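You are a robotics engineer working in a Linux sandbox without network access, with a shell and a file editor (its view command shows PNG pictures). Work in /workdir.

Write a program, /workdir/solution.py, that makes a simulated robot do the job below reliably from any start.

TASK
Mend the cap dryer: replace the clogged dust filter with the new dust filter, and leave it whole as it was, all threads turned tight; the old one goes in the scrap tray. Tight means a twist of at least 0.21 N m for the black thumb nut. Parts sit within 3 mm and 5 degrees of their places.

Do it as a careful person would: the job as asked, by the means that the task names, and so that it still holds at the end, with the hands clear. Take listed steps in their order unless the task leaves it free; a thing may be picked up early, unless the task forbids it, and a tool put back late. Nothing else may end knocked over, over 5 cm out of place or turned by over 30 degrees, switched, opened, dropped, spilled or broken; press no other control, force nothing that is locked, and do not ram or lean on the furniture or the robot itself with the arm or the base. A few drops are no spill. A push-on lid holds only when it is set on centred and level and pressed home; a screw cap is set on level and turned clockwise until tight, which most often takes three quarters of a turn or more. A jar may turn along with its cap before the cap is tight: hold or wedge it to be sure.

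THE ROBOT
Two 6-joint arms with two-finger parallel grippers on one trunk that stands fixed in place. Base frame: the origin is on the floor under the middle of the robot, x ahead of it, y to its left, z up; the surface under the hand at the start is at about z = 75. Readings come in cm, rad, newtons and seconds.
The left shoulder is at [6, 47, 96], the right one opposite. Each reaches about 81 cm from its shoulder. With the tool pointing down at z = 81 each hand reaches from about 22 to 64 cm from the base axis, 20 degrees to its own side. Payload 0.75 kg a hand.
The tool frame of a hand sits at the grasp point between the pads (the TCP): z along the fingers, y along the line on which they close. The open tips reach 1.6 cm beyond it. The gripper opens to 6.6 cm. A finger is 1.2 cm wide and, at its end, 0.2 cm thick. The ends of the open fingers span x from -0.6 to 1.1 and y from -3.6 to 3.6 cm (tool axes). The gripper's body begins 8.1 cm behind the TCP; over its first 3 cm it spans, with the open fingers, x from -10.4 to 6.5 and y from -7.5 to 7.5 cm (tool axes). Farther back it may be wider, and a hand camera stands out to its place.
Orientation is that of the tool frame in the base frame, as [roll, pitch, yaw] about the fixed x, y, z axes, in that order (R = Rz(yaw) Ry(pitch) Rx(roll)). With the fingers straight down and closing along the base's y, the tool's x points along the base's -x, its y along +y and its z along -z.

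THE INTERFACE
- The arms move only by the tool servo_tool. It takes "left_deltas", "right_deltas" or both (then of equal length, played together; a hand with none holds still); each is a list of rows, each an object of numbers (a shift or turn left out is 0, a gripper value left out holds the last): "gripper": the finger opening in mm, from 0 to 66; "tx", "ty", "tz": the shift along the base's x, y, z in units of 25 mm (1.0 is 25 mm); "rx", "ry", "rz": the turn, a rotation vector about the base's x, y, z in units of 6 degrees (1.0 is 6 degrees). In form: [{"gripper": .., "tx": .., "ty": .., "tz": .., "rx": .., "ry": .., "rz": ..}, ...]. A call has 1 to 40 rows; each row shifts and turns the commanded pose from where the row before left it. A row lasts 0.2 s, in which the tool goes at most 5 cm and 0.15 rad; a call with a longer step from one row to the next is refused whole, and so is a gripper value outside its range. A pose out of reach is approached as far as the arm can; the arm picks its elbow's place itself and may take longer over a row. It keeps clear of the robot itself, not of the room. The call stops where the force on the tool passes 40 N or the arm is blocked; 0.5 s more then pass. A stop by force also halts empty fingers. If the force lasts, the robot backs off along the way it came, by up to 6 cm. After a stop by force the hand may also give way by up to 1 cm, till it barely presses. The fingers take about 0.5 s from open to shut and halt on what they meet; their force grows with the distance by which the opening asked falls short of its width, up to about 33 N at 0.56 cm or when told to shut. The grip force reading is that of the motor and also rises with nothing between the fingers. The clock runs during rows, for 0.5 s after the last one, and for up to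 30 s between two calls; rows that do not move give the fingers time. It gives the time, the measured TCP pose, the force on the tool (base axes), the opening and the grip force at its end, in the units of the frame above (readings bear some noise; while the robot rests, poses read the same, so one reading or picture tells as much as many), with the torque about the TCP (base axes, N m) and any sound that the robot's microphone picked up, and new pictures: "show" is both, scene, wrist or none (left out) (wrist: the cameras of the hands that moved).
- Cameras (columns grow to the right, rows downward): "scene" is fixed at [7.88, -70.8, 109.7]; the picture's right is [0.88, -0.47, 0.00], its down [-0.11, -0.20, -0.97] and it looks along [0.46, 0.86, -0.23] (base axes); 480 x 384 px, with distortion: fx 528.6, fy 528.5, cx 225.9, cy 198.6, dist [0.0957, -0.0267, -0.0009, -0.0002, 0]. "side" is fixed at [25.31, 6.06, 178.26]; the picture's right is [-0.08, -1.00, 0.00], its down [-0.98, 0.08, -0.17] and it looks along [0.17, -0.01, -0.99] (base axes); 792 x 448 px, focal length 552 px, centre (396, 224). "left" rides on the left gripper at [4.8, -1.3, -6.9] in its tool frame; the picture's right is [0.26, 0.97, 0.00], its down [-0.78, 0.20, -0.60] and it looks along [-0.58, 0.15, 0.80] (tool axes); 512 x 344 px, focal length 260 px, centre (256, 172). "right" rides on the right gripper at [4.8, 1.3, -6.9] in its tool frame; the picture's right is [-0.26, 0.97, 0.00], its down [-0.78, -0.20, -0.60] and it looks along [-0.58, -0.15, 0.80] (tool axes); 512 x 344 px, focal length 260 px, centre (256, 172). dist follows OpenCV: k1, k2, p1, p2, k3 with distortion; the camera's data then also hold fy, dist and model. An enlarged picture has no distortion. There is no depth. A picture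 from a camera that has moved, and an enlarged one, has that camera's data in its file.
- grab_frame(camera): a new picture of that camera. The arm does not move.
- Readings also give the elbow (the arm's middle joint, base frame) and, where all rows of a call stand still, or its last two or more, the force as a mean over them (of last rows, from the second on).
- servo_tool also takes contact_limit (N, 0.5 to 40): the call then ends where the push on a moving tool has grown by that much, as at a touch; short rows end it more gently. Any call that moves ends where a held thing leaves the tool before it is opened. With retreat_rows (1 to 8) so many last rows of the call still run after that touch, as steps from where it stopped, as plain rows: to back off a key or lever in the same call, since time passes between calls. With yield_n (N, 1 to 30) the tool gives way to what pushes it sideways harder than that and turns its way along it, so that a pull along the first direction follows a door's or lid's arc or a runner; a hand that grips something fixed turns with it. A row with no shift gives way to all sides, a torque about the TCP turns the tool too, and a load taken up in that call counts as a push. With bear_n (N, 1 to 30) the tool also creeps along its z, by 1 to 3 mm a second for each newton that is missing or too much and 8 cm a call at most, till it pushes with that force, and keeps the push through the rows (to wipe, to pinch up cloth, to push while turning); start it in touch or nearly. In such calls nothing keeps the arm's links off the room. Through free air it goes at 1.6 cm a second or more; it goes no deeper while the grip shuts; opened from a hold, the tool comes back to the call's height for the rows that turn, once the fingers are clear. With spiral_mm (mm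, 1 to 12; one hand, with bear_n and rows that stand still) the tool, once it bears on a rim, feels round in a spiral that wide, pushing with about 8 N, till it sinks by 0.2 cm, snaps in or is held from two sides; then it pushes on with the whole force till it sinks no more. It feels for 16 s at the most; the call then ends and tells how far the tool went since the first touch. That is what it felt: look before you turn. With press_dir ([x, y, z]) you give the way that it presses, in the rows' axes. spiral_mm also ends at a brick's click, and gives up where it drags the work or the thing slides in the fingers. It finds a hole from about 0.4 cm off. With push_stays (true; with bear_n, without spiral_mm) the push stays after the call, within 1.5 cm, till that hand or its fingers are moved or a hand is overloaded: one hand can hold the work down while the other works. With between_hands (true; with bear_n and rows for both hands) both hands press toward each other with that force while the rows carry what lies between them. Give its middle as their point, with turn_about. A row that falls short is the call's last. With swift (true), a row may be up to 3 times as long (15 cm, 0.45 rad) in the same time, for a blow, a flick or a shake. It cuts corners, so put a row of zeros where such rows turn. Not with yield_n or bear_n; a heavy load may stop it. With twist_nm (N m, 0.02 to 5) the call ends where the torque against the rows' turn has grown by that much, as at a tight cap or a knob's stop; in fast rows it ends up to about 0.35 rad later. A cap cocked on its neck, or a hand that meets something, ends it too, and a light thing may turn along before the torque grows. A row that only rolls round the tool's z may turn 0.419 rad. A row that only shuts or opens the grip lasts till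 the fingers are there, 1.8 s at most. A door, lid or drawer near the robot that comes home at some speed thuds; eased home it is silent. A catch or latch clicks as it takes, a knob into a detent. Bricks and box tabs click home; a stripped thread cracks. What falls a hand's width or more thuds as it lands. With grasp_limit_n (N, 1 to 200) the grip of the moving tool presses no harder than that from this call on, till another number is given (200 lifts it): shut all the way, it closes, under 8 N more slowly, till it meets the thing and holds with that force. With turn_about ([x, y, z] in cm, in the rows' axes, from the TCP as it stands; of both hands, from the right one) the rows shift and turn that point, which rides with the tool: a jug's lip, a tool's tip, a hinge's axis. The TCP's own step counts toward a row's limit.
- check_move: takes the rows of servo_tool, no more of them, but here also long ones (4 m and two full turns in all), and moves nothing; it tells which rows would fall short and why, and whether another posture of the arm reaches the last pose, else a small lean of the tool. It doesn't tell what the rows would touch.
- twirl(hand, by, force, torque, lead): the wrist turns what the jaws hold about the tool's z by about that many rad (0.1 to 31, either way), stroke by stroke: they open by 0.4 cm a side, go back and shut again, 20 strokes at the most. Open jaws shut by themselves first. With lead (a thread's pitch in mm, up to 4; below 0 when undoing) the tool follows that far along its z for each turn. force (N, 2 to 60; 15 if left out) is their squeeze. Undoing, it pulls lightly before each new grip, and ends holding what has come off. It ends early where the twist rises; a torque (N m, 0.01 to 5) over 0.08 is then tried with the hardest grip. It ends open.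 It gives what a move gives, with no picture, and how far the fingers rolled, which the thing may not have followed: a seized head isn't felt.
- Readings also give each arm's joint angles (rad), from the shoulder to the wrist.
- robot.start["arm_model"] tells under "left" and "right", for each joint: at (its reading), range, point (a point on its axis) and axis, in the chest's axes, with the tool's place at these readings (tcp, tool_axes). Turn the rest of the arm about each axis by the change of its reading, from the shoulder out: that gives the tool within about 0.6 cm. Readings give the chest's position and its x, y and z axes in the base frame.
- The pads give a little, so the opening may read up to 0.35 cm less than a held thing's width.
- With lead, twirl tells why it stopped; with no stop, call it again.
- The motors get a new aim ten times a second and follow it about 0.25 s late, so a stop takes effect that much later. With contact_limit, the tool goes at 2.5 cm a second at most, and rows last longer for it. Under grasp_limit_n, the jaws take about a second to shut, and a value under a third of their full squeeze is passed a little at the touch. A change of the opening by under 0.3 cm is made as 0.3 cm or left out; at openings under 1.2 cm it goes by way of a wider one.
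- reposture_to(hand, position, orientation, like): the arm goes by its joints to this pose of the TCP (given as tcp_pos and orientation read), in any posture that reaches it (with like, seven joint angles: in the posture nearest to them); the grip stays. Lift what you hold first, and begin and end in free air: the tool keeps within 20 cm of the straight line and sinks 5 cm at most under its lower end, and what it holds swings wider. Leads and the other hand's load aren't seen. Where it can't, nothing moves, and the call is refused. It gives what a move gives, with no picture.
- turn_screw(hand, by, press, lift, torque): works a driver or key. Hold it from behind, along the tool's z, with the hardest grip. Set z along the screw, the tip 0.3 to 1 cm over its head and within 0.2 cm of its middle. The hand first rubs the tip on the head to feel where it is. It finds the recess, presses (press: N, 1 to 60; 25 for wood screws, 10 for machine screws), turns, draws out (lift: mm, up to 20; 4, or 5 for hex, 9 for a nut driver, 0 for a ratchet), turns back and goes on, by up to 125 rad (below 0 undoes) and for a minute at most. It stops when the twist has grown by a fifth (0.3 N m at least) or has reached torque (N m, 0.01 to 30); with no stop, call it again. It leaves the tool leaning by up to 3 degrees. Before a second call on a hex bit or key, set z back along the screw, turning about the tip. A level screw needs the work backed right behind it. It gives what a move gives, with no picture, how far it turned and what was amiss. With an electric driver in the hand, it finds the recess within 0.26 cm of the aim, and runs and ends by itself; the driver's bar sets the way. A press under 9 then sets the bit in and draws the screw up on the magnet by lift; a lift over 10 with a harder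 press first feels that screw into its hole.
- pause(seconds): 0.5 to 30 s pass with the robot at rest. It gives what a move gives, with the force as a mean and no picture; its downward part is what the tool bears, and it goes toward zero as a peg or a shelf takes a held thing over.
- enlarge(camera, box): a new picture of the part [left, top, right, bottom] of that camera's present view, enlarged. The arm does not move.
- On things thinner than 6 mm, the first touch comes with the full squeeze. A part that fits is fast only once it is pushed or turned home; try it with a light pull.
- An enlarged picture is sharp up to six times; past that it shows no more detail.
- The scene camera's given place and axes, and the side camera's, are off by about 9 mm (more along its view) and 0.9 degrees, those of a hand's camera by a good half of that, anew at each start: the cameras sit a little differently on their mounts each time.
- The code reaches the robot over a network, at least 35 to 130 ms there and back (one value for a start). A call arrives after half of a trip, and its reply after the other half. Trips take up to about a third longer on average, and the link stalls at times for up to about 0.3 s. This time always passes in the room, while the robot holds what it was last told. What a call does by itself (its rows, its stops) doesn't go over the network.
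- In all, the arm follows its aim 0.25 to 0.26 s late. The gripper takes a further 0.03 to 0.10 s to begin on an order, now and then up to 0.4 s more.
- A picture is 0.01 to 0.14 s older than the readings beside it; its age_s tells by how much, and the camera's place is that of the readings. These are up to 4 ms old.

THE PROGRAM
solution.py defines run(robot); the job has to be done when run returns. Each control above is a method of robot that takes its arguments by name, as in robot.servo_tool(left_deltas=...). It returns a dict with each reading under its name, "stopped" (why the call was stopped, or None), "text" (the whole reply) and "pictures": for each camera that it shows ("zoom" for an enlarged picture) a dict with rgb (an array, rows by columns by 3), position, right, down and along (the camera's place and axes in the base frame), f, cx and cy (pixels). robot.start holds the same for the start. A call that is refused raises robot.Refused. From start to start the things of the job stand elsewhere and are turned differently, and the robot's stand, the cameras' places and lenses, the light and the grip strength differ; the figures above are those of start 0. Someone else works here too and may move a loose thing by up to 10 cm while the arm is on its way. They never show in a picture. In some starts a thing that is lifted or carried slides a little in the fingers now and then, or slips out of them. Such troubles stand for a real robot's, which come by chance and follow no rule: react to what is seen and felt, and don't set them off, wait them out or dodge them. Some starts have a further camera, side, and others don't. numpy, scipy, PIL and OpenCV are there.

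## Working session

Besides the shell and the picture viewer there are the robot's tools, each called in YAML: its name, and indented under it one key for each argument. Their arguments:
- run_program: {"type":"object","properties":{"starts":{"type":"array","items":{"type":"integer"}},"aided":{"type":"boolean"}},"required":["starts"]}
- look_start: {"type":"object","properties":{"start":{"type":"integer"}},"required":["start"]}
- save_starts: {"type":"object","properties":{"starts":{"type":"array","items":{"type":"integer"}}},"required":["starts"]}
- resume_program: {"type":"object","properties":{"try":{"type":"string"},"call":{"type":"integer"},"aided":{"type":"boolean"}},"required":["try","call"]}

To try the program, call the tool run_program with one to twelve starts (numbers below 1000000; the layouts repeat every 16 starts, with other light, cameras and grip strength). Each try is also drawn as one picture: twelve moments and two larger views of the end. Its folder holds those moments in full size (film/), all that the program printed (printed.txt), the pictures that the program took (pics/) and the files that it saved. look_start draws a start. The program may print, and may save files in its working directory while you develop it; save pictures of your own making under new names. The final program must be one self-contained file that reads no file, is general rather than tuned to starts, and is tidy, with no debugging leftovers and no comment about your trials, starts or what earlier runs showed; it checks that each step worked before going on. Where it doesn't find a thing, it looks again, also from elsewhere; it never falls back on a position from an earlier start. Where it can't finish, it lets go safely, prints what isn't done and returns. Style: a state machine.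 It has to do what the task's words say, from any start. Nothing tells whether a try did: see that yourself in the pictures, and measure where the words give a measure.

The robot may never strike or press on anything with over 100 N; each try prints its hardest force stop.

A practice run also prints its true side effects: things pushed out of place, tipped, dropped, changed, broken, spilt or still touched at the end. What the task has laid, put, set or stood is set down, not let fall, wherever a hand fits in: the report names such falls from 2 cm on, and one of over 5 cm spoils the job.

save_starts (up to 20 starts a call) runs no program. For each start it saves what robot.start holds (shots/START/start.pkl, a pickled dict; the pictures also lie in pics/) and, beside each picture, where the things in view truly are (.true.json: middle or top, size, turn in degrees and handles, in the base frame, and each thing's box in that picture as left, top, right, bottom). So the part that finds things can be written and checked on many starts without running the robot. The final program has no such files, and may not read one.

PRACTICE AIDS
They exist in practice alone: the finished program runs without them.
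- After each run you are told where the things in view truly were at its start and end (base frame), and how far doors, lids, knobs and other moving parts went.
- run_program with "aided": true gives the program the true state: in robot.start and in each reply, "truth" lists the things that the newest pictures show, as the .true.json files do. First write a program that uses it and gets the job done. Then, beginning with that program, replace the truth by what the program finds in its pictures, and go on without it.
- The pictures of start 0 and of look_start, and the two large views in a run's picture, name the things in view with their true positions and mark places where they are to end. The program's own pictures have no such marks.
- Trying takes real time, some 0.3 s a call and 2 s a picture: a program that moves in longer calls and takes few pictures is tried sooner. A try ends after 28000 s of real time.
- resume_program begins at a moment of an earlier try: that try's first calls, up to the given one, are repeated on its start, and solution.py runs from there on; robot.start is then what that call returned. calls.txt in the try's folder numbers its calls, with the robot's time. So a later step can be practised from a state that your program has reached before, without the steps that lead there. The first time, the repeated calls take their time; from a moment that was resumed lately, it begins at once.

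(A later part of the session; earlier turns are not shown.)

```bash
cd /workdir && cat src/i_plan.py src/e_chain.py
```

```text
# ---------------------------------------------------------------- planning

LEANS = np.radians(np.arange(-35, 36, 5))
LEAN_COSTS = 4 * LEANS ** 2 + 15 * np.maximum(LEANS - 0.15, 0) ** 2   # the camera sees badly from low down
STROKE_HEIGHT = 1.0   # of the pads above a nut's foot
NUT_GAPE = 3.8


def skin_of(part):
    return np.vstack([solid.skin() for solid in part.hull])


class Planner:
    """Chooses postures, grasps, places and routes by their cost; what can't be done costs infinitely much."""

    def __init__(self, bench):
        self.bench = bench

    def arm_room(self, arm, q, **leaving_out):
        """The least distance of the gripper's body, wrist and forearm from anything, for each posture."""
        _, elbow, wrist, tool = arm.chain.frames(q)
        limbs = np.concatenate([apply(wrist, np.outer((0, 3, 6), UP)),
                                apply(elbow, np.outer((0, 7, 14, 20, 25), UP))], axis=-2)
        return np.minimum(self.bench.room_at(apply(tool, arm.body), **leaving_out).min(axis=-1),
                          self.bench.room_at(limbs, **leaving_out).min(axis=-1) - 4.0)

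    def pose_cost(self, arm, tools, opening, **leaving_out):
        """The cost of standing at each of the tool poses."""
        q = arm.chain.solve(tools)
        cost = arm.chain.strain(q)
        open_to = np.isfinite(cost)
        if open_to.any():
            body = self.arm_room(arm, q[open_to], **leaving_out)
            fingers = self.bench.room_at(apply(tools[open_to], finger_points(opening)), **leaving_out).min(axis=-1)
            cost[open_to] += np.where((body > 0.45) & (fingers > 0.12), 2 * np.maximum(1.5 - body, 0) ** 2, np.inf)
        return cost

    def place_cost(self, arm, part, poses, holds, site):
        """The cost of lifting the part from poses, or lowering it to them; holds are its poses in the tool frame."""
        tools = poses @ inv(holds)
        lift = self.bench.lift_from(part, poses.reshape(-1, 4, 4)[0], site)
        return np.maximum(*(self.pose_cost(arm, shift(z=z) @ tools, part.gape, but=part, tray=site is not Site.TRAY)
                            for z in (0.0, lift)))

    def blur(self, arm, part, tool, hold):
        """How badly a picture from this pose would show the held part's place over the dryer."""
        camera, held = arm.camera_at(tool, part.width), Placed(part.solids, tool @ hold)
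        solids, others = self.bench.dryer_model(but=part)
        bars = [Placed(part.hull, held.T)] + [other for other in others if other.solids is not part.solids]
        prior = spread_of(0.4, 0.4, 0.2, 0.01, 0.01, 0.04)
        dryer = camera.expected_spread(Placed(solids, self.bench.dryer), prior, bars)
        own = camera.expected_spread(held, prior)
        return tuple(math.sqrt(s[0, 0] + s[1, 1] + (0 if part.round and s is own else STUD_X ** 2 * s[5, 5]))
                     for s in (dryer, own))

    def with_sight(self, arm, part, cost, poses, holds):
        """The costs with that of the view added, for the cheapest of the ways to hold the part over its seat."""
        poses, holds = (np.broadcast_to(T, cost.shape + (4, 4)).reshape(-1, 4, 4) for T in (poses, holds))
        total, lift = np.full(cost.size, np.inf), shift(z=part.clear - part.seat[2, 3])
        for k in np.argsort(cost, axis=None)[:120]:
            if cost.flat[k] < total.min() + (0 if part.round else 3):
                dryer, own = self.blur(arm, part, lift @ poses[k] @ inv(holds[k]), holds[k])
                total[k] = cost.flat[k] + min(4 * dryer, 1.0) + 10 * own
        return total.reshape(cost.shape)

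    def grasps(self, arm, part, site):
        """The ways for the arm to take the part to the site, as (cost, hold), the cheapest first."""
        holds = inv(shift(z=part.grip) @ pointing_down(HEADINGS[:, None], LEANS) @ shift(*-PADS))
        here = self.bench.pose_of(part)
        fits = Placed(part.hull, np.eye(4)).distance(apply(inv(holds), arm.body)).min(axis=-1) > 0.5
        cost = np.where(fits, LEAN_COSTS, np.inf) + self.place_cost(arm, part, here, holds, part.site)
        if site is not Site.BOARD:
            there = self.place_cost(arm, part, self.goal(part, site), holds, site)
            cost = cost + np.minimum(there, there.min(axis=0) + (np.min(part.yaw_cost) if site is Site.DRYER else 0))
        if not part.round:
            cost = self.with_sight(arm, part, cost, self.goal(part, Site.DRYER), holds)
        cost, holds = cost.ravel(), holds.reshape(-1, 4, 4)
        return [(cost[k], holds[k]) for k in np.argsort(cost)[:12] if np.isfinite(cost[k])]

    def goal(self, part, site):
        return self.bench.dryer @ part.seat if site is Site.DRYER else self.bench.tray @ shift(z=TRAY_FLOOR)

    def places(self, part, site, taker):
        """The poses that the part may take at the site, with their costs."""
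        if site is Site.BOARD:
            return self.free_spots(part, taker)
        turned = part.yaw_cost if site is Site.DRYER else 0.0
        return self.goal(part, site) @ spin("z", HEADINGS), np.where(HEADINGS == 0, 0.0, turned)

    def placing(self, arm, part, hold, site, poses, cost):
        """The cost and the pose of the best of these places for the held part."""
        rough = cost + arm.chain.strain(arm.chain.solve(poses @ inv(hold)))
        likely = np.argsort(rough)[:400]
        poses, cost = poses[likely], cost[likely] + self.place_cost(arm, part, poses[likely], hold, site)
        if site is Site.DRYER:
            cost = self.with_sight(arm, part, cost, poses, hold)
        return cost.min(), poses[cost.argmin()]

    def free_spots(self, part, taker):
        """Poses on the board where the part may wait till the taker fetches it, with their costs."""
        bench, skin = self.bench, skin_of(part)
        x, y = grid(span(-16, 16, 1.5), span(-30.5, 30.5, 1.5)).T
        spots = shift(*apply(bench.board, np.c_[x, y, 0 * x]).T[:2], BOARD_TOP)
        poses = spots[:, None] @ spin("z", HEADINGS)
        points = apply(poses[:, :1 if part.round else None], skin[skin[:, 2] == skin[:, 2].min()] * (1, 1, 0) + 0.4 * UP)
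        room = np.minimum.reduce([thing.distance(points).min(axis=-1) for thing in bench.obstacles(but=part)])
        centre = np.minimum.reduce([thing.distance(spots[:, :3, 3] + 0.4 * UP) for thing in bench.obstacles(but=part)])
        margin = bench.margin_at(points).min(axis=-1)
        free = (room > 1.5) & (margin > 1.0) & (centre[:, None] > max(skin[:, 1].max() + 1.5, 4.5))
        cost = np.where(free, 0.15 * np.maximum(4.5 - room, 0) ** 2 + 0.2 * np.maximum(2.5 - margin, 0) ** 2, np.inf)
        if part.top > 9:
            for T in (bench.dryer, bench.tray, bench.pose_of(bench.fresh)):
                cost += 0.03 * np.maximum(17 - np.linalg.norm(spots[:, :2, 3] - T[:2, 3], axis=-1), 0)[:, None] ** 2
        away = taker.chain.shoulder - spots[:, :3, 3]
        leans = LEANS[LEANS >= 0]
        tools = shift(z=part.grip + 3) @ spots[:, None] @ pointing_down(np.arctan2(away[:, 1:2], away[:, :1]), leans)
        reach = (taker.chain.strain(taker.chain.solve(tools @ shift(*-PADS))) + 4 * leans ** 2).min(axis=1)
        cost = cost + (reach + 0.015 * np.linalg.norm(spots[:, :3, 3] - bench.dryer[:3, 3], axis=-1))[:, None]
        return poses.reshape(-1, 4, 4), np.broadcast_to(cost, poses.shape[:2]).ravel()

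    def transfer(self, arms, part, site, busy):
        """The arm, hold, site and taker for the part's next move; by way of the board if no arm does it alone."""
        ways = [(site, None)] + [(Site.BOARD, taker) for taker in self.takers(arms, part, site)]
        for target, taker in ways:
            best = (np.inf,)
            for arm in sorted(arms, key=lambda arm: arm is not busy):
                grasps = self.grasps(arm, part, target)
                places = self.places(part, target, taker or arm) if grasps else None
                for cost, hold in grasps:
                    cost += 0.5 * (arm is not busy)
                    if cost + places[1].min() + 0.5 < best[0]:
                        cost += self.placing(arm, part, hold, target, *places)[0]
                        best = (cost, arm, hold) if cost < best[0] else best
            if np.isfinite(best[0]):
                return best[1], best[2], target, taker or best[1]
        raise Trouble("no arm can move the %s" % part.name)

    def takers(self, arms, part, site):
        """The arms that could put the part at the site, the handiest first."""
        if site is Site.BOARD:
            return []
        holds = inv(shift(z=part.grip) @ pointing_down(HEADINGS[:, None], LEANS) @ shift(*-PADS))
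        costs = {arm: (self.place_cost(arm, part, self.goal(part, site), holds, site) + LEAN_COSTS).min()
                 for arm in arms}
        return sorted((arm for arm in arms if np.isfinite(costs[arm])), key=costs.get)

    def strokes(self, arms, nut, busy):
        """The arm, the tool's pose in the nut's frame at mid-stroke, and the sweep, for turning the nut."""
        rolls, leans = around(60), np.radians([0, 4, 8, 11, 14, 17, 20])
        axes = shift(z=STROKE_HEIGHT) @ pointing_down(around(16)[:, None], leans)
        tools = axes[:, :, None] @ spin("z", rolls) @ shift(z=-PADS[2])
        down, best = shift(z=-nut.rise) @ self.bench.pose_of(nut) @ tools, (np.inf,)
        for arm in arms:
            cost = self.pose_cost(arm, down, NUT_GAPE, but=nut)
            cost = np.maximum(cost, arm.chain.strain(arm.chain.solve(shift(z=1.0) @ down)))
            cost += 30 * tools[..., 2, 1] ** 2 + 25 * leans[:, None] ** 2 + 0.5 * (arm is not busy)
            above = np.maximum(*(self.pose_cost(arm, shift(z=z) @ down[:, :, ::2], NUT_GAPE, but=nut)
                                 for z in (1.5, 3.0))).repeat(2, axis=-1)
            worst = cost
            for half in range(1, 8):
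                worst = np.maximum.reduce([worst, np.roll(cost, half, axis=-1), np.roll(cost, -half, axis=-1)])
                total = worst + 0.3 * above + 11.0 / half
                if half > 1 and total.min() < best[0]:
                    best = (total.min(), arm, tools.reshape(-1, 4, 4)[total.argmin()], 2 * rolls[half])
        if not np.isfinite(best[0]):
            raise Trouble("no arm can turn the %s" % nut.name)
        return best[1:]

    def peek(self, arm, part, hold, seat):
        """A pose near the seat from which the dryer shows well beside the held part."""
        over = shift(z=part.clear - part.seat[2, 3]) @ seat @ inv(hold)
        moves = [(0.0, 0.0, 0.0)] + [(r * math.cos(a), r * math.sin(a), z) for a in around(8)
                                     for r, z in ((3.5, 1.0), (7.0, 1.0), (11.0, 1.0))]
        tools = shift(*np.transpose(moves)) @ over
        cost = self.pose_cost(arm, tools, part.width) + 0.04 * np.linalg.norm(moves, axis=1)
        cost[1:][self.bench.room_at(apply(tools[1:] @ hold, skin_of(part))).min(axis=-1) < 1.4] = np.inf
        for k in np.flatnonzero(np.isfinite(cost)):
            cost[k] += 10 * self.blur(arm, part, tools[k], hold)[0]
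        return tools[cost.argmin()]

    def viewpoint(self, arm, point, height, used=()):
        """A pose from which the camera looks down on the point from that height, unlike the poses used so far."""
        tools = pointing_down(HEADINGS[:, None], LEANS).reshape(-1, 4, 4)
        rays = tools[:, :3, :3] @ arm.camera_at(np.eye(4), WIDE_OPEN).rays((256, 135))
        eyes = point + rays * (height / np.minimum(rays[:, 2:], -0.2))
        tools[:, :3, 3] = eyes - tools[:, :3, :3] @ arm.mount[:3, 3]
        cost = self.pose_cost(arm, tools, WIDE_OPEN) + 8 * (1 + unit(rays)[:, 2])
        cost += 0.15 * np.abs(arm.chain.solve(tools) - arm.posture)[:, 5]
        cost[self.bench.room_at(apply(tools, PADS)) < 4.0] = np.inf
        for T in used:
            cost += 2 * np.exp(-wrap(yaw_of(tools) - yaw_of(T)) ** 2)
        if not np.isfinite(cost.min()):
            raise Trouble("the %s hand can't get a view" % arm.name)
        return tools[cost.argmin()]

    def raised(self, arm, T, z):
        """Poses within reach with the pads at that height: one that leans further than T, one drawn inwards."""
        chain, T = arm.chain, shift(z=z - apply(T, PADS)[2]) @ T
        inward = unit((chain.shoulder - T[:3, 3]) * (1, 1, 0))
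        steps, turn = np.arange(25)[:, None], np.cross(UP, inward)
        leaning = np.array([nudged(T, np.r_[0, 0, 0, 0.03 * k * turn]) for k in steps])
        drawn = shift(*(0.7 * steps * inward).T) @ T
        return [poses[(chain.strain(chain.solve(poses)) + 0.1 * steps[:, 0]).argmin()] for poses in (leaning, drawn)]

    def above(self, arm, T, rise, opening):
        """The tool so far above T, or as near to that as the arm can stand."""
        tools = np.array([shift(z=rise) @ T] + self.raised(arm, T, apply(T, PADS)[2] + rise))
        return tools[(self.pose_cost(arm, tools, opening) + (0.0, 0.7, 1.5)).argmin()]

    def route(self, arm, goal, opening, part=None, hold=None):
        """Tool poses that lead to the goal well clear of everything, no higher than need be."""
        points = finger_points(opening)
        if part:
            points = np.vstack([points, apply(hold, skin_of(part))])
        start = arm.T
        low, high = sorted(apply(T, PADS)[2] for T in (start, goal))
        ways = [[goal]]
        for z in [low, high] + list(np.arange(high + 2, max(high + 5, BOARD_TOP + 36), 2.0)):
            for A, B in zip(self.raised(arm, start, max(z, apply(start, PADS)[2])),
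                            self.raised(arm, goal, max(z, apply(goal, PADS)[2]))):
                ways.append([T for T, end in ((A, start), (B, goal)) if norm(twist_between(T, end)) > 0.3] + [goal])
        best = (np.inf,)
        for way in ways:
            q = arm.chain.solve(np.array([start] + way))
            tools = np.concatenate([arm.chain.path(a, b, 1.0) for a, b in zip(q, q[1:])])
            q = arm.chain.solve(tools)
            room = np.minimum(self.arm_room(arm, q), self.bench.room_at(apply(tools, points)).min(axis=-1))
            strain = np.minimum(arm.chain.strain(q), 30)
            length = np.linalg.norm(np.diff(tools[:, :3, 3], axis=0), axis=1).sum()
            cost = 0.04 * length + 0.2 * len(way) + 0.3 * (np.maximum(2.5 - room, 0) ** 2).sum() + 0.02 * strain.sum()
            if room.min() > min(0.5, room[0] - 0.2, room[-1] - 0.2) and cost < best[0]:
                best = (cost, way)
        if not np.isfinite(best[0]):
            raise Trouble("the %s hand finds no clear way" % arm.name)
        return best[1]
# ---------------------------------------------------------------- arm kinematics

MOVING = [0, 1, 3, 4, 5, 6]   # the entries of a seven-angle reading that are joints


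class Chain:
    """A turret, two links and a spherical wrist. Angles and poses may come in arrays."""

    def __init__(self, model, chest):
        at, points = np.array(model["at"], float)[MOVING], np.array(model["point"], float)[MOVING]
        self.limits = np.array(model["range"], float)[MOVING]
        self.sense = float(np.sign(model["axis"][0][2]))
        self.shoulder = points[1] + chest
        upper = points[2] - points[1]
        self.upper, self.fore, self.hand = norm(upper), norm(points[4] - points[2]), norm(model["tcp"] - points[4])
        self.crook = math.atan2((spin("z", -self.sense * at[0])[:3, :3] @ upper)[0], upper[2]) - at[1]

    def frames(self, q):
        """The poses of the turret, the elbow, the wrist and the tool."""
        turn, lift, fold, roll, pitch, twist = np.moveaxis(q, -1, 0)
        turret = shift(*self.shoulder) @ spin("z", self.sense * turn)
        elbow = turret @ spin("y", lift + self.crook) @ shift(z=self.upper) @ spin("y", fold - self.crook)
        wrist = elbow @ shift(z=self.fore) @ spin("z", self.sense * roll) @ spin("y", pitch)
        return turret, elbow, wrist, wrist @ spin("z", self.sense * twist) @ shift(z=self.hand)

    def forward(self, q):
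        return self.frames(q)[3]

    def jacobian(self, q):
        turret, elbow, wrist, tool = self.frames(q)
        axes = np.array([self.sense * UP, turret[:3, 1], turret[:3, 1],
                         self.sense * elbow[:3, 2], wrist[:3, 1], self.sense * wrist[:3, 2]])
        points = np.array([frame[:3, 3] for frame in (turret, turret, elbow, wrist, wrist, wrist)])
        return np.vstack([np.cross(axes, tool[:3, 3] - points).T, axes.T])

    def wrist_of(self, T):
        return T[..., :3, 3] - self.hand * T[..., :3, 2]

    def solve(self, T):
        """The elbow-up joint angles for T; the arm is stretched towards a pose that is too far."""
        x, y, z = np.moveaxis(self.wrist_of(T) - self.shoulder, -1, 0)
        a, b, turn = self.upper, self.fore, np.arctan2(y, x)
        fold = np.arccos(np.clip((x * x + y * y + z * z - a * a - b * b) / (2 * a * b), -1, 1))
        lift = np.arctan2(np.hypot(x, y), z) - np.arctan2(b * np.sin(fold), a + b * np.cos(fold))
        R = spin("y", -lift - fold) @ spin("z", -turn) @ T
        return np.stack([self.sense * turn, lift - self.crook, fold + self.crook,
                         self.sense * np.arctan2(R[..., 1, 2], R[..., 0, 2]), np.arccos(np.clip(R[..., 2, 2], -1, 1)),
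                         self.sense * np.arctan2(R[..., 2, 1], -R[..., 2, 0])], axis=-1)

    def strain(self, q):
        """How awkward a posture is: 0 for an easy one, infinite near a joint's end or a singularity."""
        room = np.minimum(q - self.limits[:, 0], self.limits[:, 1] - q)
        spare = np.stack([room[..., 1], room[..., 2], 2 * room[..., 4], room[..., 5], q[..., 2] - self.crook - 0.1,
                          q[..., 4] - 0.2, 1.5 - np.abs(q[..., 3])], axis=-1)
        return np.where((spare > 0.1).all(axis=-1), (8 * np.maximum(0.55 - spare, 0) ** 2).sum(axis=-1), np.inf)

    def path(self, start, goal, step):
        """Tool poses between two postures, at most step apart; the wrist goes straight and its joints evenly."""
        A, B = self.forward(start), self.forward(goal)
        change = np.abs(goal - start)
        turn = change[3:].max() + change[0] if change[5] > 1.2 else 1.1 * norm(twist_between(A, B)[3:])
        count = max(1, math.ceil(max(norm(B[:3, 3] - A[:3, 3]) / step, turn / 0.11)))
        share = np.arange(count + 1)[:, None] / count
        poses = self.forward(start + share * (goal - start))
        poses[:, :3, 3] += self.wrist_of(A) + share * (self.wrist_of(B) - self.wrist_of(A)) - self.wrist_of(poses)
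        return poses
```

```bash
cd /workdir && cat src/c_vision.py dev/harness.py tools/build.py
```

```text
# ---------------------------------------------------------------- pictures, and fitting solids to their edges


class Camera:
    """A camera at the pose T (right, down, along), with the solids that screen its view."""

    def __init__(self, picture, T, screens=()):
        self.f, self.centre = float(picture["f"]), np.array([picture["cx"], picture["cy"]], float)
        self.size = np.array(picture["rgb"].shape[1::-1], float)
        self.T, self.screens = T, list(screens)

    @property
    def eye(self):
        return self.T[:3, 3]

    def project(self, points):
        local = (np.asarray(points, float) - self.eye) @ self.T[:3, :3]
        depth = np.maximum(local[..., 2:], 0.05)
        return self.f * local[..., :2] / depth + self.centre, depth[..., 0]

    def rays(self, pixels):
        pixels = np.asarray(pixels, float)
        local = np.concatenate([(pixels - self.centre) / self.f, np.ones(pixels.shape[:-1] + (1,))], axis=-1)
        return local @ self.T[:3, :3].T

    def on_level(self, pixels, z):
        rays = self.rays(pixels)
        return self.eye + rays * ((z - self.eye[2]) / np.minimum(rays[..., 2:], -1e-3))

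    def inside(self, pixels):
        return ((pixels > 3) & (pixels < self.size - 3)).all(axis=-1)

    def shows(self, points, others=()):
        pixels, depth = self.project(points)
        return self.inside(pixels) & (depth > 2) & ~hidden(list(others) + self.screens, self.eye, points, 0.1)

    def silhouette(self, thing, spacing=5.0):
        """Samples of the edges that the thing turns to the camera, about so many pixels apart."""
        rows = thing.outline(self.eye, spacing * max(norm(self.eye - thing.T[:3, 3]), 8.0) / self.f)
        return rows[~thing.hides(self.eye, rows[:, :3], -0.04)]

    def outline(self, thing, others=()):
        rows = self.silhouette(thing)
        return rows[self.shows(rows[:, :3], others)]

    def normals(self, rows):
        """Pixels of edge samples, and the edges' outward normals in the picture."""
        pixels = self.project(rows[:, :3])[0]
        along = unit(self.project(rows[:, :3] + 0.01 * rows[:, 3:6])[0] - pixels)
        across = np.c_[-along[:, 1], along[:, 0]]
        outward = self.project(rows[:, :3] + 0.01 * rows[:, 6:9])[0] - pixels
        return pixels, across * np.where((outward * across).sum(axis=1) < 0, -1, 1)[:, None]

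    def slopes(self, points, normals, pivot):
        """How the points' pixels move along their normals as the points shift and turn about the pivot."""
        pixels, depth = self.project(points)
        local = np.c_[self.f * normals, -((pixels - self.centre) * normals).sum(axis=1)] / depth[:, None]
        g = local @ self.T[:3, :3].T
        return np.c_[g, np.cross(points - pivot, g)]

    def expected_spread(self, thing, spread, others=()):
        """The covariance of the thing's twist that a picture from here would leave."""
        rows = self.outline(thing, others)
        J = self.slopes(rows[:, :3], self.normals(rows)[1], thing.T[:3, 3])
        return inv(inv(spread) + 0.1 * J.T @ J)


class View(Camera):
    """A camera with its picture: as lightness and two colour tones, and as a field of edges at twice their angle."""

    def __init__(self, picture, T, screens=()):
        super().__init__(picture, T, screens)
        self.rgb = picture["rgb"]
        r, g, b = cv2.split(np.sqrt(self.rgb.astype(np.float32) + 4))
        light = (r + g + b) / 3
        self.tones = cv2.merge([cv2.GaussianBlur(light, (0, 0), 0.7),
                                cv2.GaussianBlur(10 * (r - b) / light, (0, 0), 1.2),
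                                cv2.GaussianBlur(6 * (r + b - 2 * g) / light, (0, 0), 1.2)])
        smooth = cv2.GaussianBlur(self.tones, (0, 0), 1.0)
        gx, gy = cv2.Sobel(smooth, -1, 1, 0) / 4, cv2.Sobel(smooth, -1, 0, 1) / 4
        xx, xy, yy = (gx * gx).sum(-1), (gx * gy).sum(-1), (gy * gy).sum(-1)
        self.field = np.dstack([xx - yy, 2 * xy]) / (xx + yy + 0.3 ** 2)[..., None]

    def sample(self, pixels, image=None):
        return cv2.remap(self.tones if image is None else image, (pixels - 0.5).astype(np.float32), None,
                         cv2.INTER_LINEAR, borderMode=cv2.BORDER_REPLICATE)

    def nearest_edges(self, pixels, normals, reach, brighter_outside=False):
        """For each sample the offset of the likeliest edge within reach, and that edge's clarity (0 to 1)."""
        offsets = np.arange(-math.ceil(reach) - 1.5, math.ceil(reach) + 1.6, 0.5)
        line = pixels[:, None] + offsets[None, :, None] * normals[:, None]
        along = np.c_[-normals[:, 1], normals[:, 0]][:, None]
        left, middle, right = (self.sample(line + k * along) for k in (-1.5, 0, 1.5))
        tones = (left + middle + right) / 3
        offsets, change = offsets[3:-3], tones[:, 4:] - tones[:, :-4]
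        strength = np.maximum(change[..., 0], 0) if brighter_outside else np.linalg.norm(change, axis=-1)
        before, here, after = strength[:, :-2], strength[:, 1:-1], strength[:, 2:]
        slant = 0.6 * np.linalg.norm(right - left, axis=-1)[:, 3:-3]
        clarity = np.maximum(here ** 2 - slant ** 2, 0) / (here ** 2 + slant ** 2 + 0.45 ** 2)
        merit = np.where((here >= before) & (here > after), clarity, 0) * np.exp(-(offsets / reach) ** 2)
        k, best = np.arange(len(pixels)), merit.argmax(axis=1)
        a, b, c = before[k, best], here[k, best], after[k, best]
        found = offsets[best] + 0.25 * np.clip((a - c) / np.minimum(a - 2 * b + c, -1e-6), -2, 2)
        return found, np.where((merit[k, best] > 0) & (b > 0.2), clarity[k, best], 0.0)

    def agreement(self, points, normals):
        """How well each set of points lies on edges that have these normals."""
        pixels, (nx, ny) = self.project(points)[0], normals.T
        edges = self.sample(pixels, self.field)
        along = np.maximum(edges[..., 0] * (nx * nx - ny * ny) + edges[..., 1] * 2 * nx * ny, 0)
        return ((along - 0.2) * self.inside(pixels)).sum(axis=-1)


class Fit:
    """A fitted pose, with the share and number of edge samples that agree, and what they tell of its twist."""

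    def __init__(self, T, share=0.0, count=0, information=np.zeros((6, 6))):
        self.T, self.share, self.count, self.information = T, share, count, information

    @property
    def merit(self):
        return self.count * (self.share - 0.25)

    def holds(self, share=0.45, count=20):
        return self.share >= share and self.count >= count


def fit_step(measures, reach, offset, weight, T):
    """One robust least-squares step from T, given (slopes, misses, clarity) for each view."""
    J, miss, clarity = (np.concatenate(column) for column in zip(*measures))
    step = STILL
    for scale in (0.6, 0.4, 0.3, 0.25):
        w = clarity / (1 + ((miss - J @ step) / (scale * reach + 0.1)) ** 2) ** 2
        information = J.T @ (J * w[:, None])
        step = np.linalg.solve(information + weight, J.T @ (w * miss) + weight @ offset)
    agree = (np.abs(miss - J @ step) < 1.0) & (clarity > 0.2)
    return Fit(nudged(T, step), float(agree.mean()), int(agree.sum()), information)


def fit_edges(view, solids, start, prior, spread, others=(), reaches=(6, 4, 3, 2, 2)):
    """Fit the solids' pose to the view's edges; spread is the covariance of its twist about prior."""
    fit = Fit(start)
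    for reach in reaches:
        rows = view.outline(Placed(solids, fit.T), others)
        if not len(rows):
            return Fit(fit.T)
        pixels, normals = view.normals(rows)
        measure = (view.slopes(rows[:, :3], normals, fit.T[:3, 3]), *view.nearest_edges(pixels, normals, reach))
        fit = fit_step([measure], reach, twist_between(fit.T, prior), inv(spread), fit.T)
    return fit


def sketch(view, solids, T, others):
    """Unhidden edge samples of the solids, in the picture or not, and their normals."""
    rows = view.silhouette(Placed(solids, T), 7.0)
    rows = rows[~hidden(list(others) + view.screens, view.eye, rows[:, :3], 0.0)]
    return rows[:, :3], view.normals(rows)[1]


def scan(view, solids, guess, radius, turns=(0.0,), others=(), keep=4):
    """The poses, up to radius beside guess and turned by any of turns, whose outlines lie best on edges."""
    step = 2.5 * norm(view.eye - guess[:3, 3]) / view.f
    axis = step * np.arange(-int(radius / step), int(radius / step) + 1)
    moves = grid(axis, axis, [0.0])
    tiles = np.round(moves / 8) * 8
    score = np.zeros((len(turns), len(moves)))
    for tile in np.unique(tiles, axis=0):
        members = (tiles == tile).all(axis=1)
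        for k, turn in enumerate(turns):
            points, normals = sketch(view, solids, shift(*tile) @ guess @ spin("z", turn), others)
            if len(points):
                score[k, members] = view.agreement(points + (moves[members] - tile)[:, None], normals)
    best = score.max(axis=0)
    plane = best.reshape(len(axis), -1)
    peaks = np.flatnonzero(plane >= cv2.dilate(plane, np.ones((5, 5), np.uint8)))
    return [shift(*moves[k]) @ guess @ spin("z", turns[score[:, k].argmax()])
            for k in peaks[np.argsort(-best[peaks])[:keep]]]


def likely_poses(view, solids, guess, spread, others=(), keep=3):
    """Of many poses drawn from the spread about guess, those whose outlines lie best on edges."""
    points, normals = sketch(view, solids, guess, others)
    if not len(points):
        return []
    draws = np.random.default_rng(0).standard_normal((4000, 6)) @ np.linalg.cholesky(spread).T

    def scores(twists):
        moved = points + twists[:, None, :3] + np.cross(twists[:, None, 3:], points - guess[:3, 3])
        return view.agreement(moved, normals)

    twists = 1.3 * draws
    for scale in (0.4, 0.15):
        twists = (twists[np.argsort(-scores(twists))[:8], None] + scale * draws[:1600].reshape(8, -1, 6)).reshape(-1, 6)
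    merit = scores(twists).reshape(8, -1)
    best = twists.reshape(8, -1, 6)[np.arange(8), merit.argmax(axis=1)]
    return [nudged(guess, twist) for twist in best[np.argsort(-merit.max(axis=1))[:keep]]]


def locate(view, solids, guess, spread, others=(), radius=0.0, turns=(0.0,)):
    """Fits of the solids within the spread about guess, and from a scan round it, the best first."""
    fits = [fit_edges(view, solids, start, guess, spread, others)
            for start in [guess] + likely_poses(view, solids, guess, spread, others)]
    if radius:
        fits += [fit_edges(view, solids, start, start, spread, others)
                 for start in scan(view, solids, guess, radius, turns, others)]
    return sorted(fits, key=lambda fit: -fit.merit)


def find_patch(views, likeness, half, guess, radius, turns, others=()):
    """The level rectangle of that half size, near guess, that best covers what has the likeness (1, not -1).

    Gives its pose, and the mean likeness of what is seen of it.
    """
    step, reach = 0.4, radius + norm(half) + 3
    axis = np.arange(-round(reach / step), round(reach / step) + 1) * step
    points = apply(guess, grid(axis, axis, [0.0]))
    votes, seen = np.zeros((2, len(points)))
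    for view in views:
        shown = view.shows(points, others)
        pixels = view.project(points[shown])[0].astype(int)
        votes[shown] += likeness(view, view.tones[pixels[:, 1], pixels[:, 0]])
        seen += shown
    chart = np.c_[votes / np.maximum(seen, 1), seen > 0].reshape(len(axis), len(axis), 2)
    inner, outer = (tuple(2 * round(h / step) + 1 for h in half[::-1] + rim) for rim in (0.0, 2.0))
    away, best = np.hypot(axis[:, None], axis), (-np.inf,)
    for turn in turns:
        back = cv2.getRotationMatrix2D((len(axis) // 2,) * 2, -math.degrees(turn), 1.0)
        turned = cv2.warpAffine(chart, back, chart.shape[:2])
        within, wider = (cv2.boxFilter(turned, -1, size, normalize=False) for size in (inner, outer))
        spilt = (wider - within).sum(axis=-1) / 2
        score = np.where(away < radius, within[..., 0] - spilt - 3 * away, -np.inf)
        i, j = np.unravel_index(score.argmax(), score.shape)
        if score[i, j] > best[0]:
            cover = within[i, j, 0] / max(within[i, j, 1], 0.2 * np.prod(inner))
            best = (score[i, j], guess @ spin("z", turn) @ shift(axis[i], axis[j]), cover)
    return best[1:]
# ======================= development harness =======================
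import sys, pickle, time, io, os, traceback
np.set_printoptions(precision=2, suppress=True, linewidth=200)
RESUME = None; STOP = None; PATCH = None; HOOK = None
_G = globals()
class _P(pickle.Pickler):
    def persistent_id(s, o):
        if isinstance(o, _Rec): return 'robot'
        if isinstance(o, enum.Enum): return ('enum', type(o).__name__, o.name)
        if isinstance(o, type) and _G.get(o.__name__) is o: return ('class', o.__name__)
class _U(pickle.Unpickler):
    def persistent_load(s, k): return s.robot if k == 'robot' else _G[k[1]][k[2]] if k[0] == 'enum' else _G[k[1]]
def dump(o, path):
    with open(path, 'wb') as f: _P(f).dump(o)
def load(path, robot=None):
    u = _U(open(path, 'rb')); u.robot = robot; return u.load()
class _Rec:
    def __init__(s, robot):
        s.r, s.start, s.Refused, s.n, s.t, s.truth, s.calls = robot, robot.start, robot.Refused, 0, 0.0, {}, open('rows.txt', 'w', buffering=1); s.take(robot.start)
    def take(s, r):
        seen = {}
        for t in r.get('truth', []): seen.setdefault(t['name'], []).append(t)
        s.truth.update(seen); s.t = r.get('t', s.t); s.last = r
    def __getattr__(s, name):
        def f(**kw):
            r = getattr(s.r, name)(**kw); s.n += 1; s.take(r)
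            for side in ('left', 'right'):
                if side + '_deltas' in kw:
                    rows = kw[side + '_deltas']; tot = np.sum([[x[k] for k in ('tx', 'ty', 'tz', 'rx', 'ry', 'rz')] for x in rows], axis=0) * ([2.5] * 3 + [6] * 3)
                    print(s.n, '%.1f' % s.t, side[0], len(rows), tot, rows[-1].get('gripper', ''), {k: v for k, v in kw.items() if 'deltas' not in k} or '', '|', r[side + '_tcp_pos'], 'F', r[side + '_contact_force'], 'M', r[side + '_moment'], 'w', r[side + '_gripper_width'], 'q', r[side + '_joint angles'], r['stopped'] or '', file=s.calls)
            extra = [l for l in r['text'].split('\n') if 'sound' in l.lower()]
            if r['stopped'] or extra: print('    ! call', s.n, r['stopped'], extra)
            if 'bear_n' in kw: print('    bear', kw['bear_n'], kw.get('spiral_mm'), r['text'].split('\n')[0][:260])
            return r
        return f
def fmt(e): return '%s %s' % (np.round(e[:3], 2), np.round(np.degrees(e[3:]), 1))
def bright(rgb, g=1.4): return np.ascontiguousarray(np.clip(255 * (rgb[..., ::-1] / 255.) ** (1 / g), 0, 255).astype(np.uint8))
def overlay(view, things, text=''):
    s = 1.5; im = cv2.resize(bright(view.rgb, 1.5), None, fx=s, fy=s, interpolation=cv2.INTER_CUBIC)
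    for k, t in enumerate(things):
        rows = view.outline(t, things[:k] + things[k + 1:])
        for q in view.project(rows[::2, :3])[0]: cv2.circle(im, tuple(np.int32((q * s - .5) * 16)), 14, [(0, 255, 0), (0, 0, 255), (255, 0, 255), (0, 255, 255)][k % 4], -1, cv2.LINE_AA, 4)
    cv2.putText(im, text, (5, 505), 0, .7, (0, 255, 255), 2); return im
def scene_things(job):
    b = job.bench; things = []
    if b.dryer is not None: things.append(Placed([BASE], b.dryer))
    if job.steps and job.part.site is Site.HAND: things.append(Placed(job.part.solids, job.arm.T @ job.hold))
    if b.dryer is not None: things += [Placed(p.solids, b.pose_of(p)) for p in b.standing()]
    if b.tray is not None: things.append(Placed(TRAY, b.tray))
    return things
def _instrument(job, rec):
    pend = []
    def flush():
        while pend:
            n, v, tag = pend.pop()
            cv2.imwrite('o%04d.jpg' % n, overlay(v, scene_things(job), '%d %s' % (n, tag)), [1, 85])
    look, play = Arm.look, Arm.play
    def look2(a):
        v = look(a); pend.append((rec.n, v, job.state.name)); dump((v, job), 'v%04d.pkl' % rec.n) if KEEP_VIEWS else None; return v
    def play2(a, *args, **kw): flush(); return play(a, *args, **kw)
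    Arm.look, Arm.play = look2, play2
    loc, take, last = locate, Belief.take_in, {}
    fe = fit_edges
    def fe2(*a, **k): last['fit'] = f = fe(*a, **k); return f
    def loc2(views, solids, guess, *a, **k):
        t = time.process_time(); fits = loc(views, solids, guess, *a, **k); f = fits[0]
        if sys._getframe(1).f_code.co_name != 'sight' and not (QUIET and f.share > 0.6):
            print('    %d %s %.2f/%d' % (rec.n, sys._getframe(1).f_code.co_name, f.share, f.count), fmt(twist_between(guess, f.T)), 'at', f.T[:3, 3], 'tilt %.1f' % np.degrees(tilt_of(f.T)), '%.1fs' % (time.process_time() - t))
        return fits
    def take2(b, arm, *a):
        D, T = b.dryer, arm.T; ok = take(b, arm, *a); f = last['fit']
        if not (QUIET and f.share > 0.6): print('    %d sight %s %.2f/%d' % (rec.n, 'ok' if ok else 'FAILED', f.share, f.count), 'tool rel', fmt(twist_between(inv(D) @ T, inv(b.dryer) @ arm.T)), 'dryer', b.dryer[:3, 3], '%.1f' % np.degrees(yaw_of(b.dryer)), 'off', np.degrees(arm.offsets).round(1))
        return ok
    _G['fit_edges'], _G['locate'], Belief.take_in = fe2, loc2, take2
    fm = fit_mount
    def fm2(shots, nominal):
        f = fm(shots, nominal); print('    mount %.2f' % f.share, fmt(twist_between(nominal, f.T))); return f
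    _G['fit_mount'] = fm2
    pd = Arm.press_down
    def pd2(a, *args, **kw):
        T, t = a.T, rec.t; pd(a, *args, **kw); H = a.T @ job.hold
        print('    pressed', fmt(twist_between(T, a.T)), 'part in dryer', (inv(job.bench.dryer) @ H)[:3, 3], 'F', a.force, '%.1fs' % (rec.t - t))
    Arm.press_down = pd2
    wr = Job.wrench
    def wr2(j, *a):
        r = wr(j, *a); print('    wrench', a, np.array(r)); return r
    Job.wrench = wr2
    wi = Job.wind
    def wi2(j, *a, **k):
        r = wi(j, *a, **k); nut = j.part; mid = j.stroke_pose(); ax = np.array([unit(mid[:3, 0] * (1, 1, 0)), unit(mid[:3, 1] * (1, 1, 0)), UP])
        tr = min(rec.truth.get('black thumb nut', [dict(centre=[0, 0, 0], yaw=0)]), key=lambda x: norm(np.array(x['centre']) - j.bench.pose_of(nut)[:3, 3]))
        print('    wind', np.array(a), 'out %.2f rise %.2f' % (nut.turns_out, nut.rise), 'nut-axis', last.get('found'), last.get('set'), 'true', tr['centre'], tr['yaw'], r or ''); return r
    Job.wind = wi2
    def rel(j):
        mid = j.stroke_pose(); ax = np.array([unit(mid[:3, 0] * (1, 1, 0)), unit(mid[:3, 1] * (1, 1, 0)), UP])
        return ax @ (j.bench.pose_of(j.part)[:3, 3] + STROKE_HEIGHT * UP - apply(j.arm.T, (0, 0, PADS[2])))
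    sn, cn = Job.see_nut, Job.centre_on_nut
    def sn2(j):
        QUIET.append(1)
        try: sn(j)
        except Trouble: print('    see_nut failed', last['fit'].share); raise
        finally: QUIET.pop()
        last['found'] = rel(j)
    def cn2(j, *a): cn(j, *a); last['set'] = rel(j)
    Job.see_nut, Job.centre_on_nut = sn2, cn2
    st = Planner.strokes
    def st2(p, *a):
        r = st(p, *a); print('    strokes', r[0].name, 'lean %.0f sweep %.2f' % (np.degrees(np.arccos(-r[1][2, 2])), r[2])); return r
    Planner.strokes = st2
    def wrapped(state):
        f = getattr(Job, state.name.lower())
        def g(j):
            if sys._getframe(1).f_code.co_name != 'run': return f(j)
            flush(); dump(j, 's%04d.pkl' % rec.n) if not os.path.exists('s%04d.pkl' % rec.n) else None
            info = ''
            if state is State.APPROACH: info = '%s -> %s lean %.0f' % (j.arm.name, j.site.name, np.degrees(np.arccos(-j.hold[2, 2])))
            if state is State.RECOVER or state is State.GIVE_UP: info = '!!!!!! ' + j.last_trouble
            if state is State.CHOOSE and j.steps:
                nm = j.part.name.replace('new ', '').replace('first', 'black').replace('second', 'black')
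                info = [(t['centre'], t['yaw'], t['tilt']) for k in (nm, 'dryer base') for t in rec.truth.get(k, [])] or ''
            print('%d t=%.0f real=%.0f %s %s' % (rec.n, rec.t, time.time() - rec.t0, state.name, j.part.name if j.steps else ''), info)
            if HOOK: HOOK(j, rec)
            if STOP and STOP(j): return State.END
            return f(j)
        setattr(Job, state.name.lower(), g)
    for state in State:
        if state is not State.END: wrapped(state)
    return flush
KEEP_VIEWS = True; QUIET = []
def run(robot):
    out = sys.stdout; sys.stdout = open('log.txt', 'w', buffering=1); rec = _Rec(robot); rec.t0 = time.time()
    try:
        if RESUME:
            job = load(RESUME, rec); rec.n = int(RESUME[-8:-4])
            for a in job.arms: a.take_readings(robot.start) if a.name + '_tcp_pos' in robot.start else None
        else: job = Job(rec)
        flush = _instrument(job, rec)
        if PATCH: PATCH(job, rec)
        job.run(); flush()
    except Exception: traceback.print_exc(file=sys.stdout)
    sys.stdout = out
    lines = open('log.txt').read().split('\n')
    print('\n'.join([l[:200] for l in lines if '!!!' in l or 'wrench' in l][:30] + [l[:300] for l in lines[-3:]]))
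import glob,sys
def source(): return '\n\n'.join(open(f).read() for f in sorted(glob.glob('/workdir/src/*.py')))
if __name__=='__main__':
    s=source()
    for extra in sys.argv[1:]:
        s+='\n\n'+(open(extra).read() if extra.endswith('.py') else extra+'\n')
    open('/workdir/solution.py','w').write(s); compile(s,'solution.py','exec'); print(len(s.split('\n')),'lines')
```

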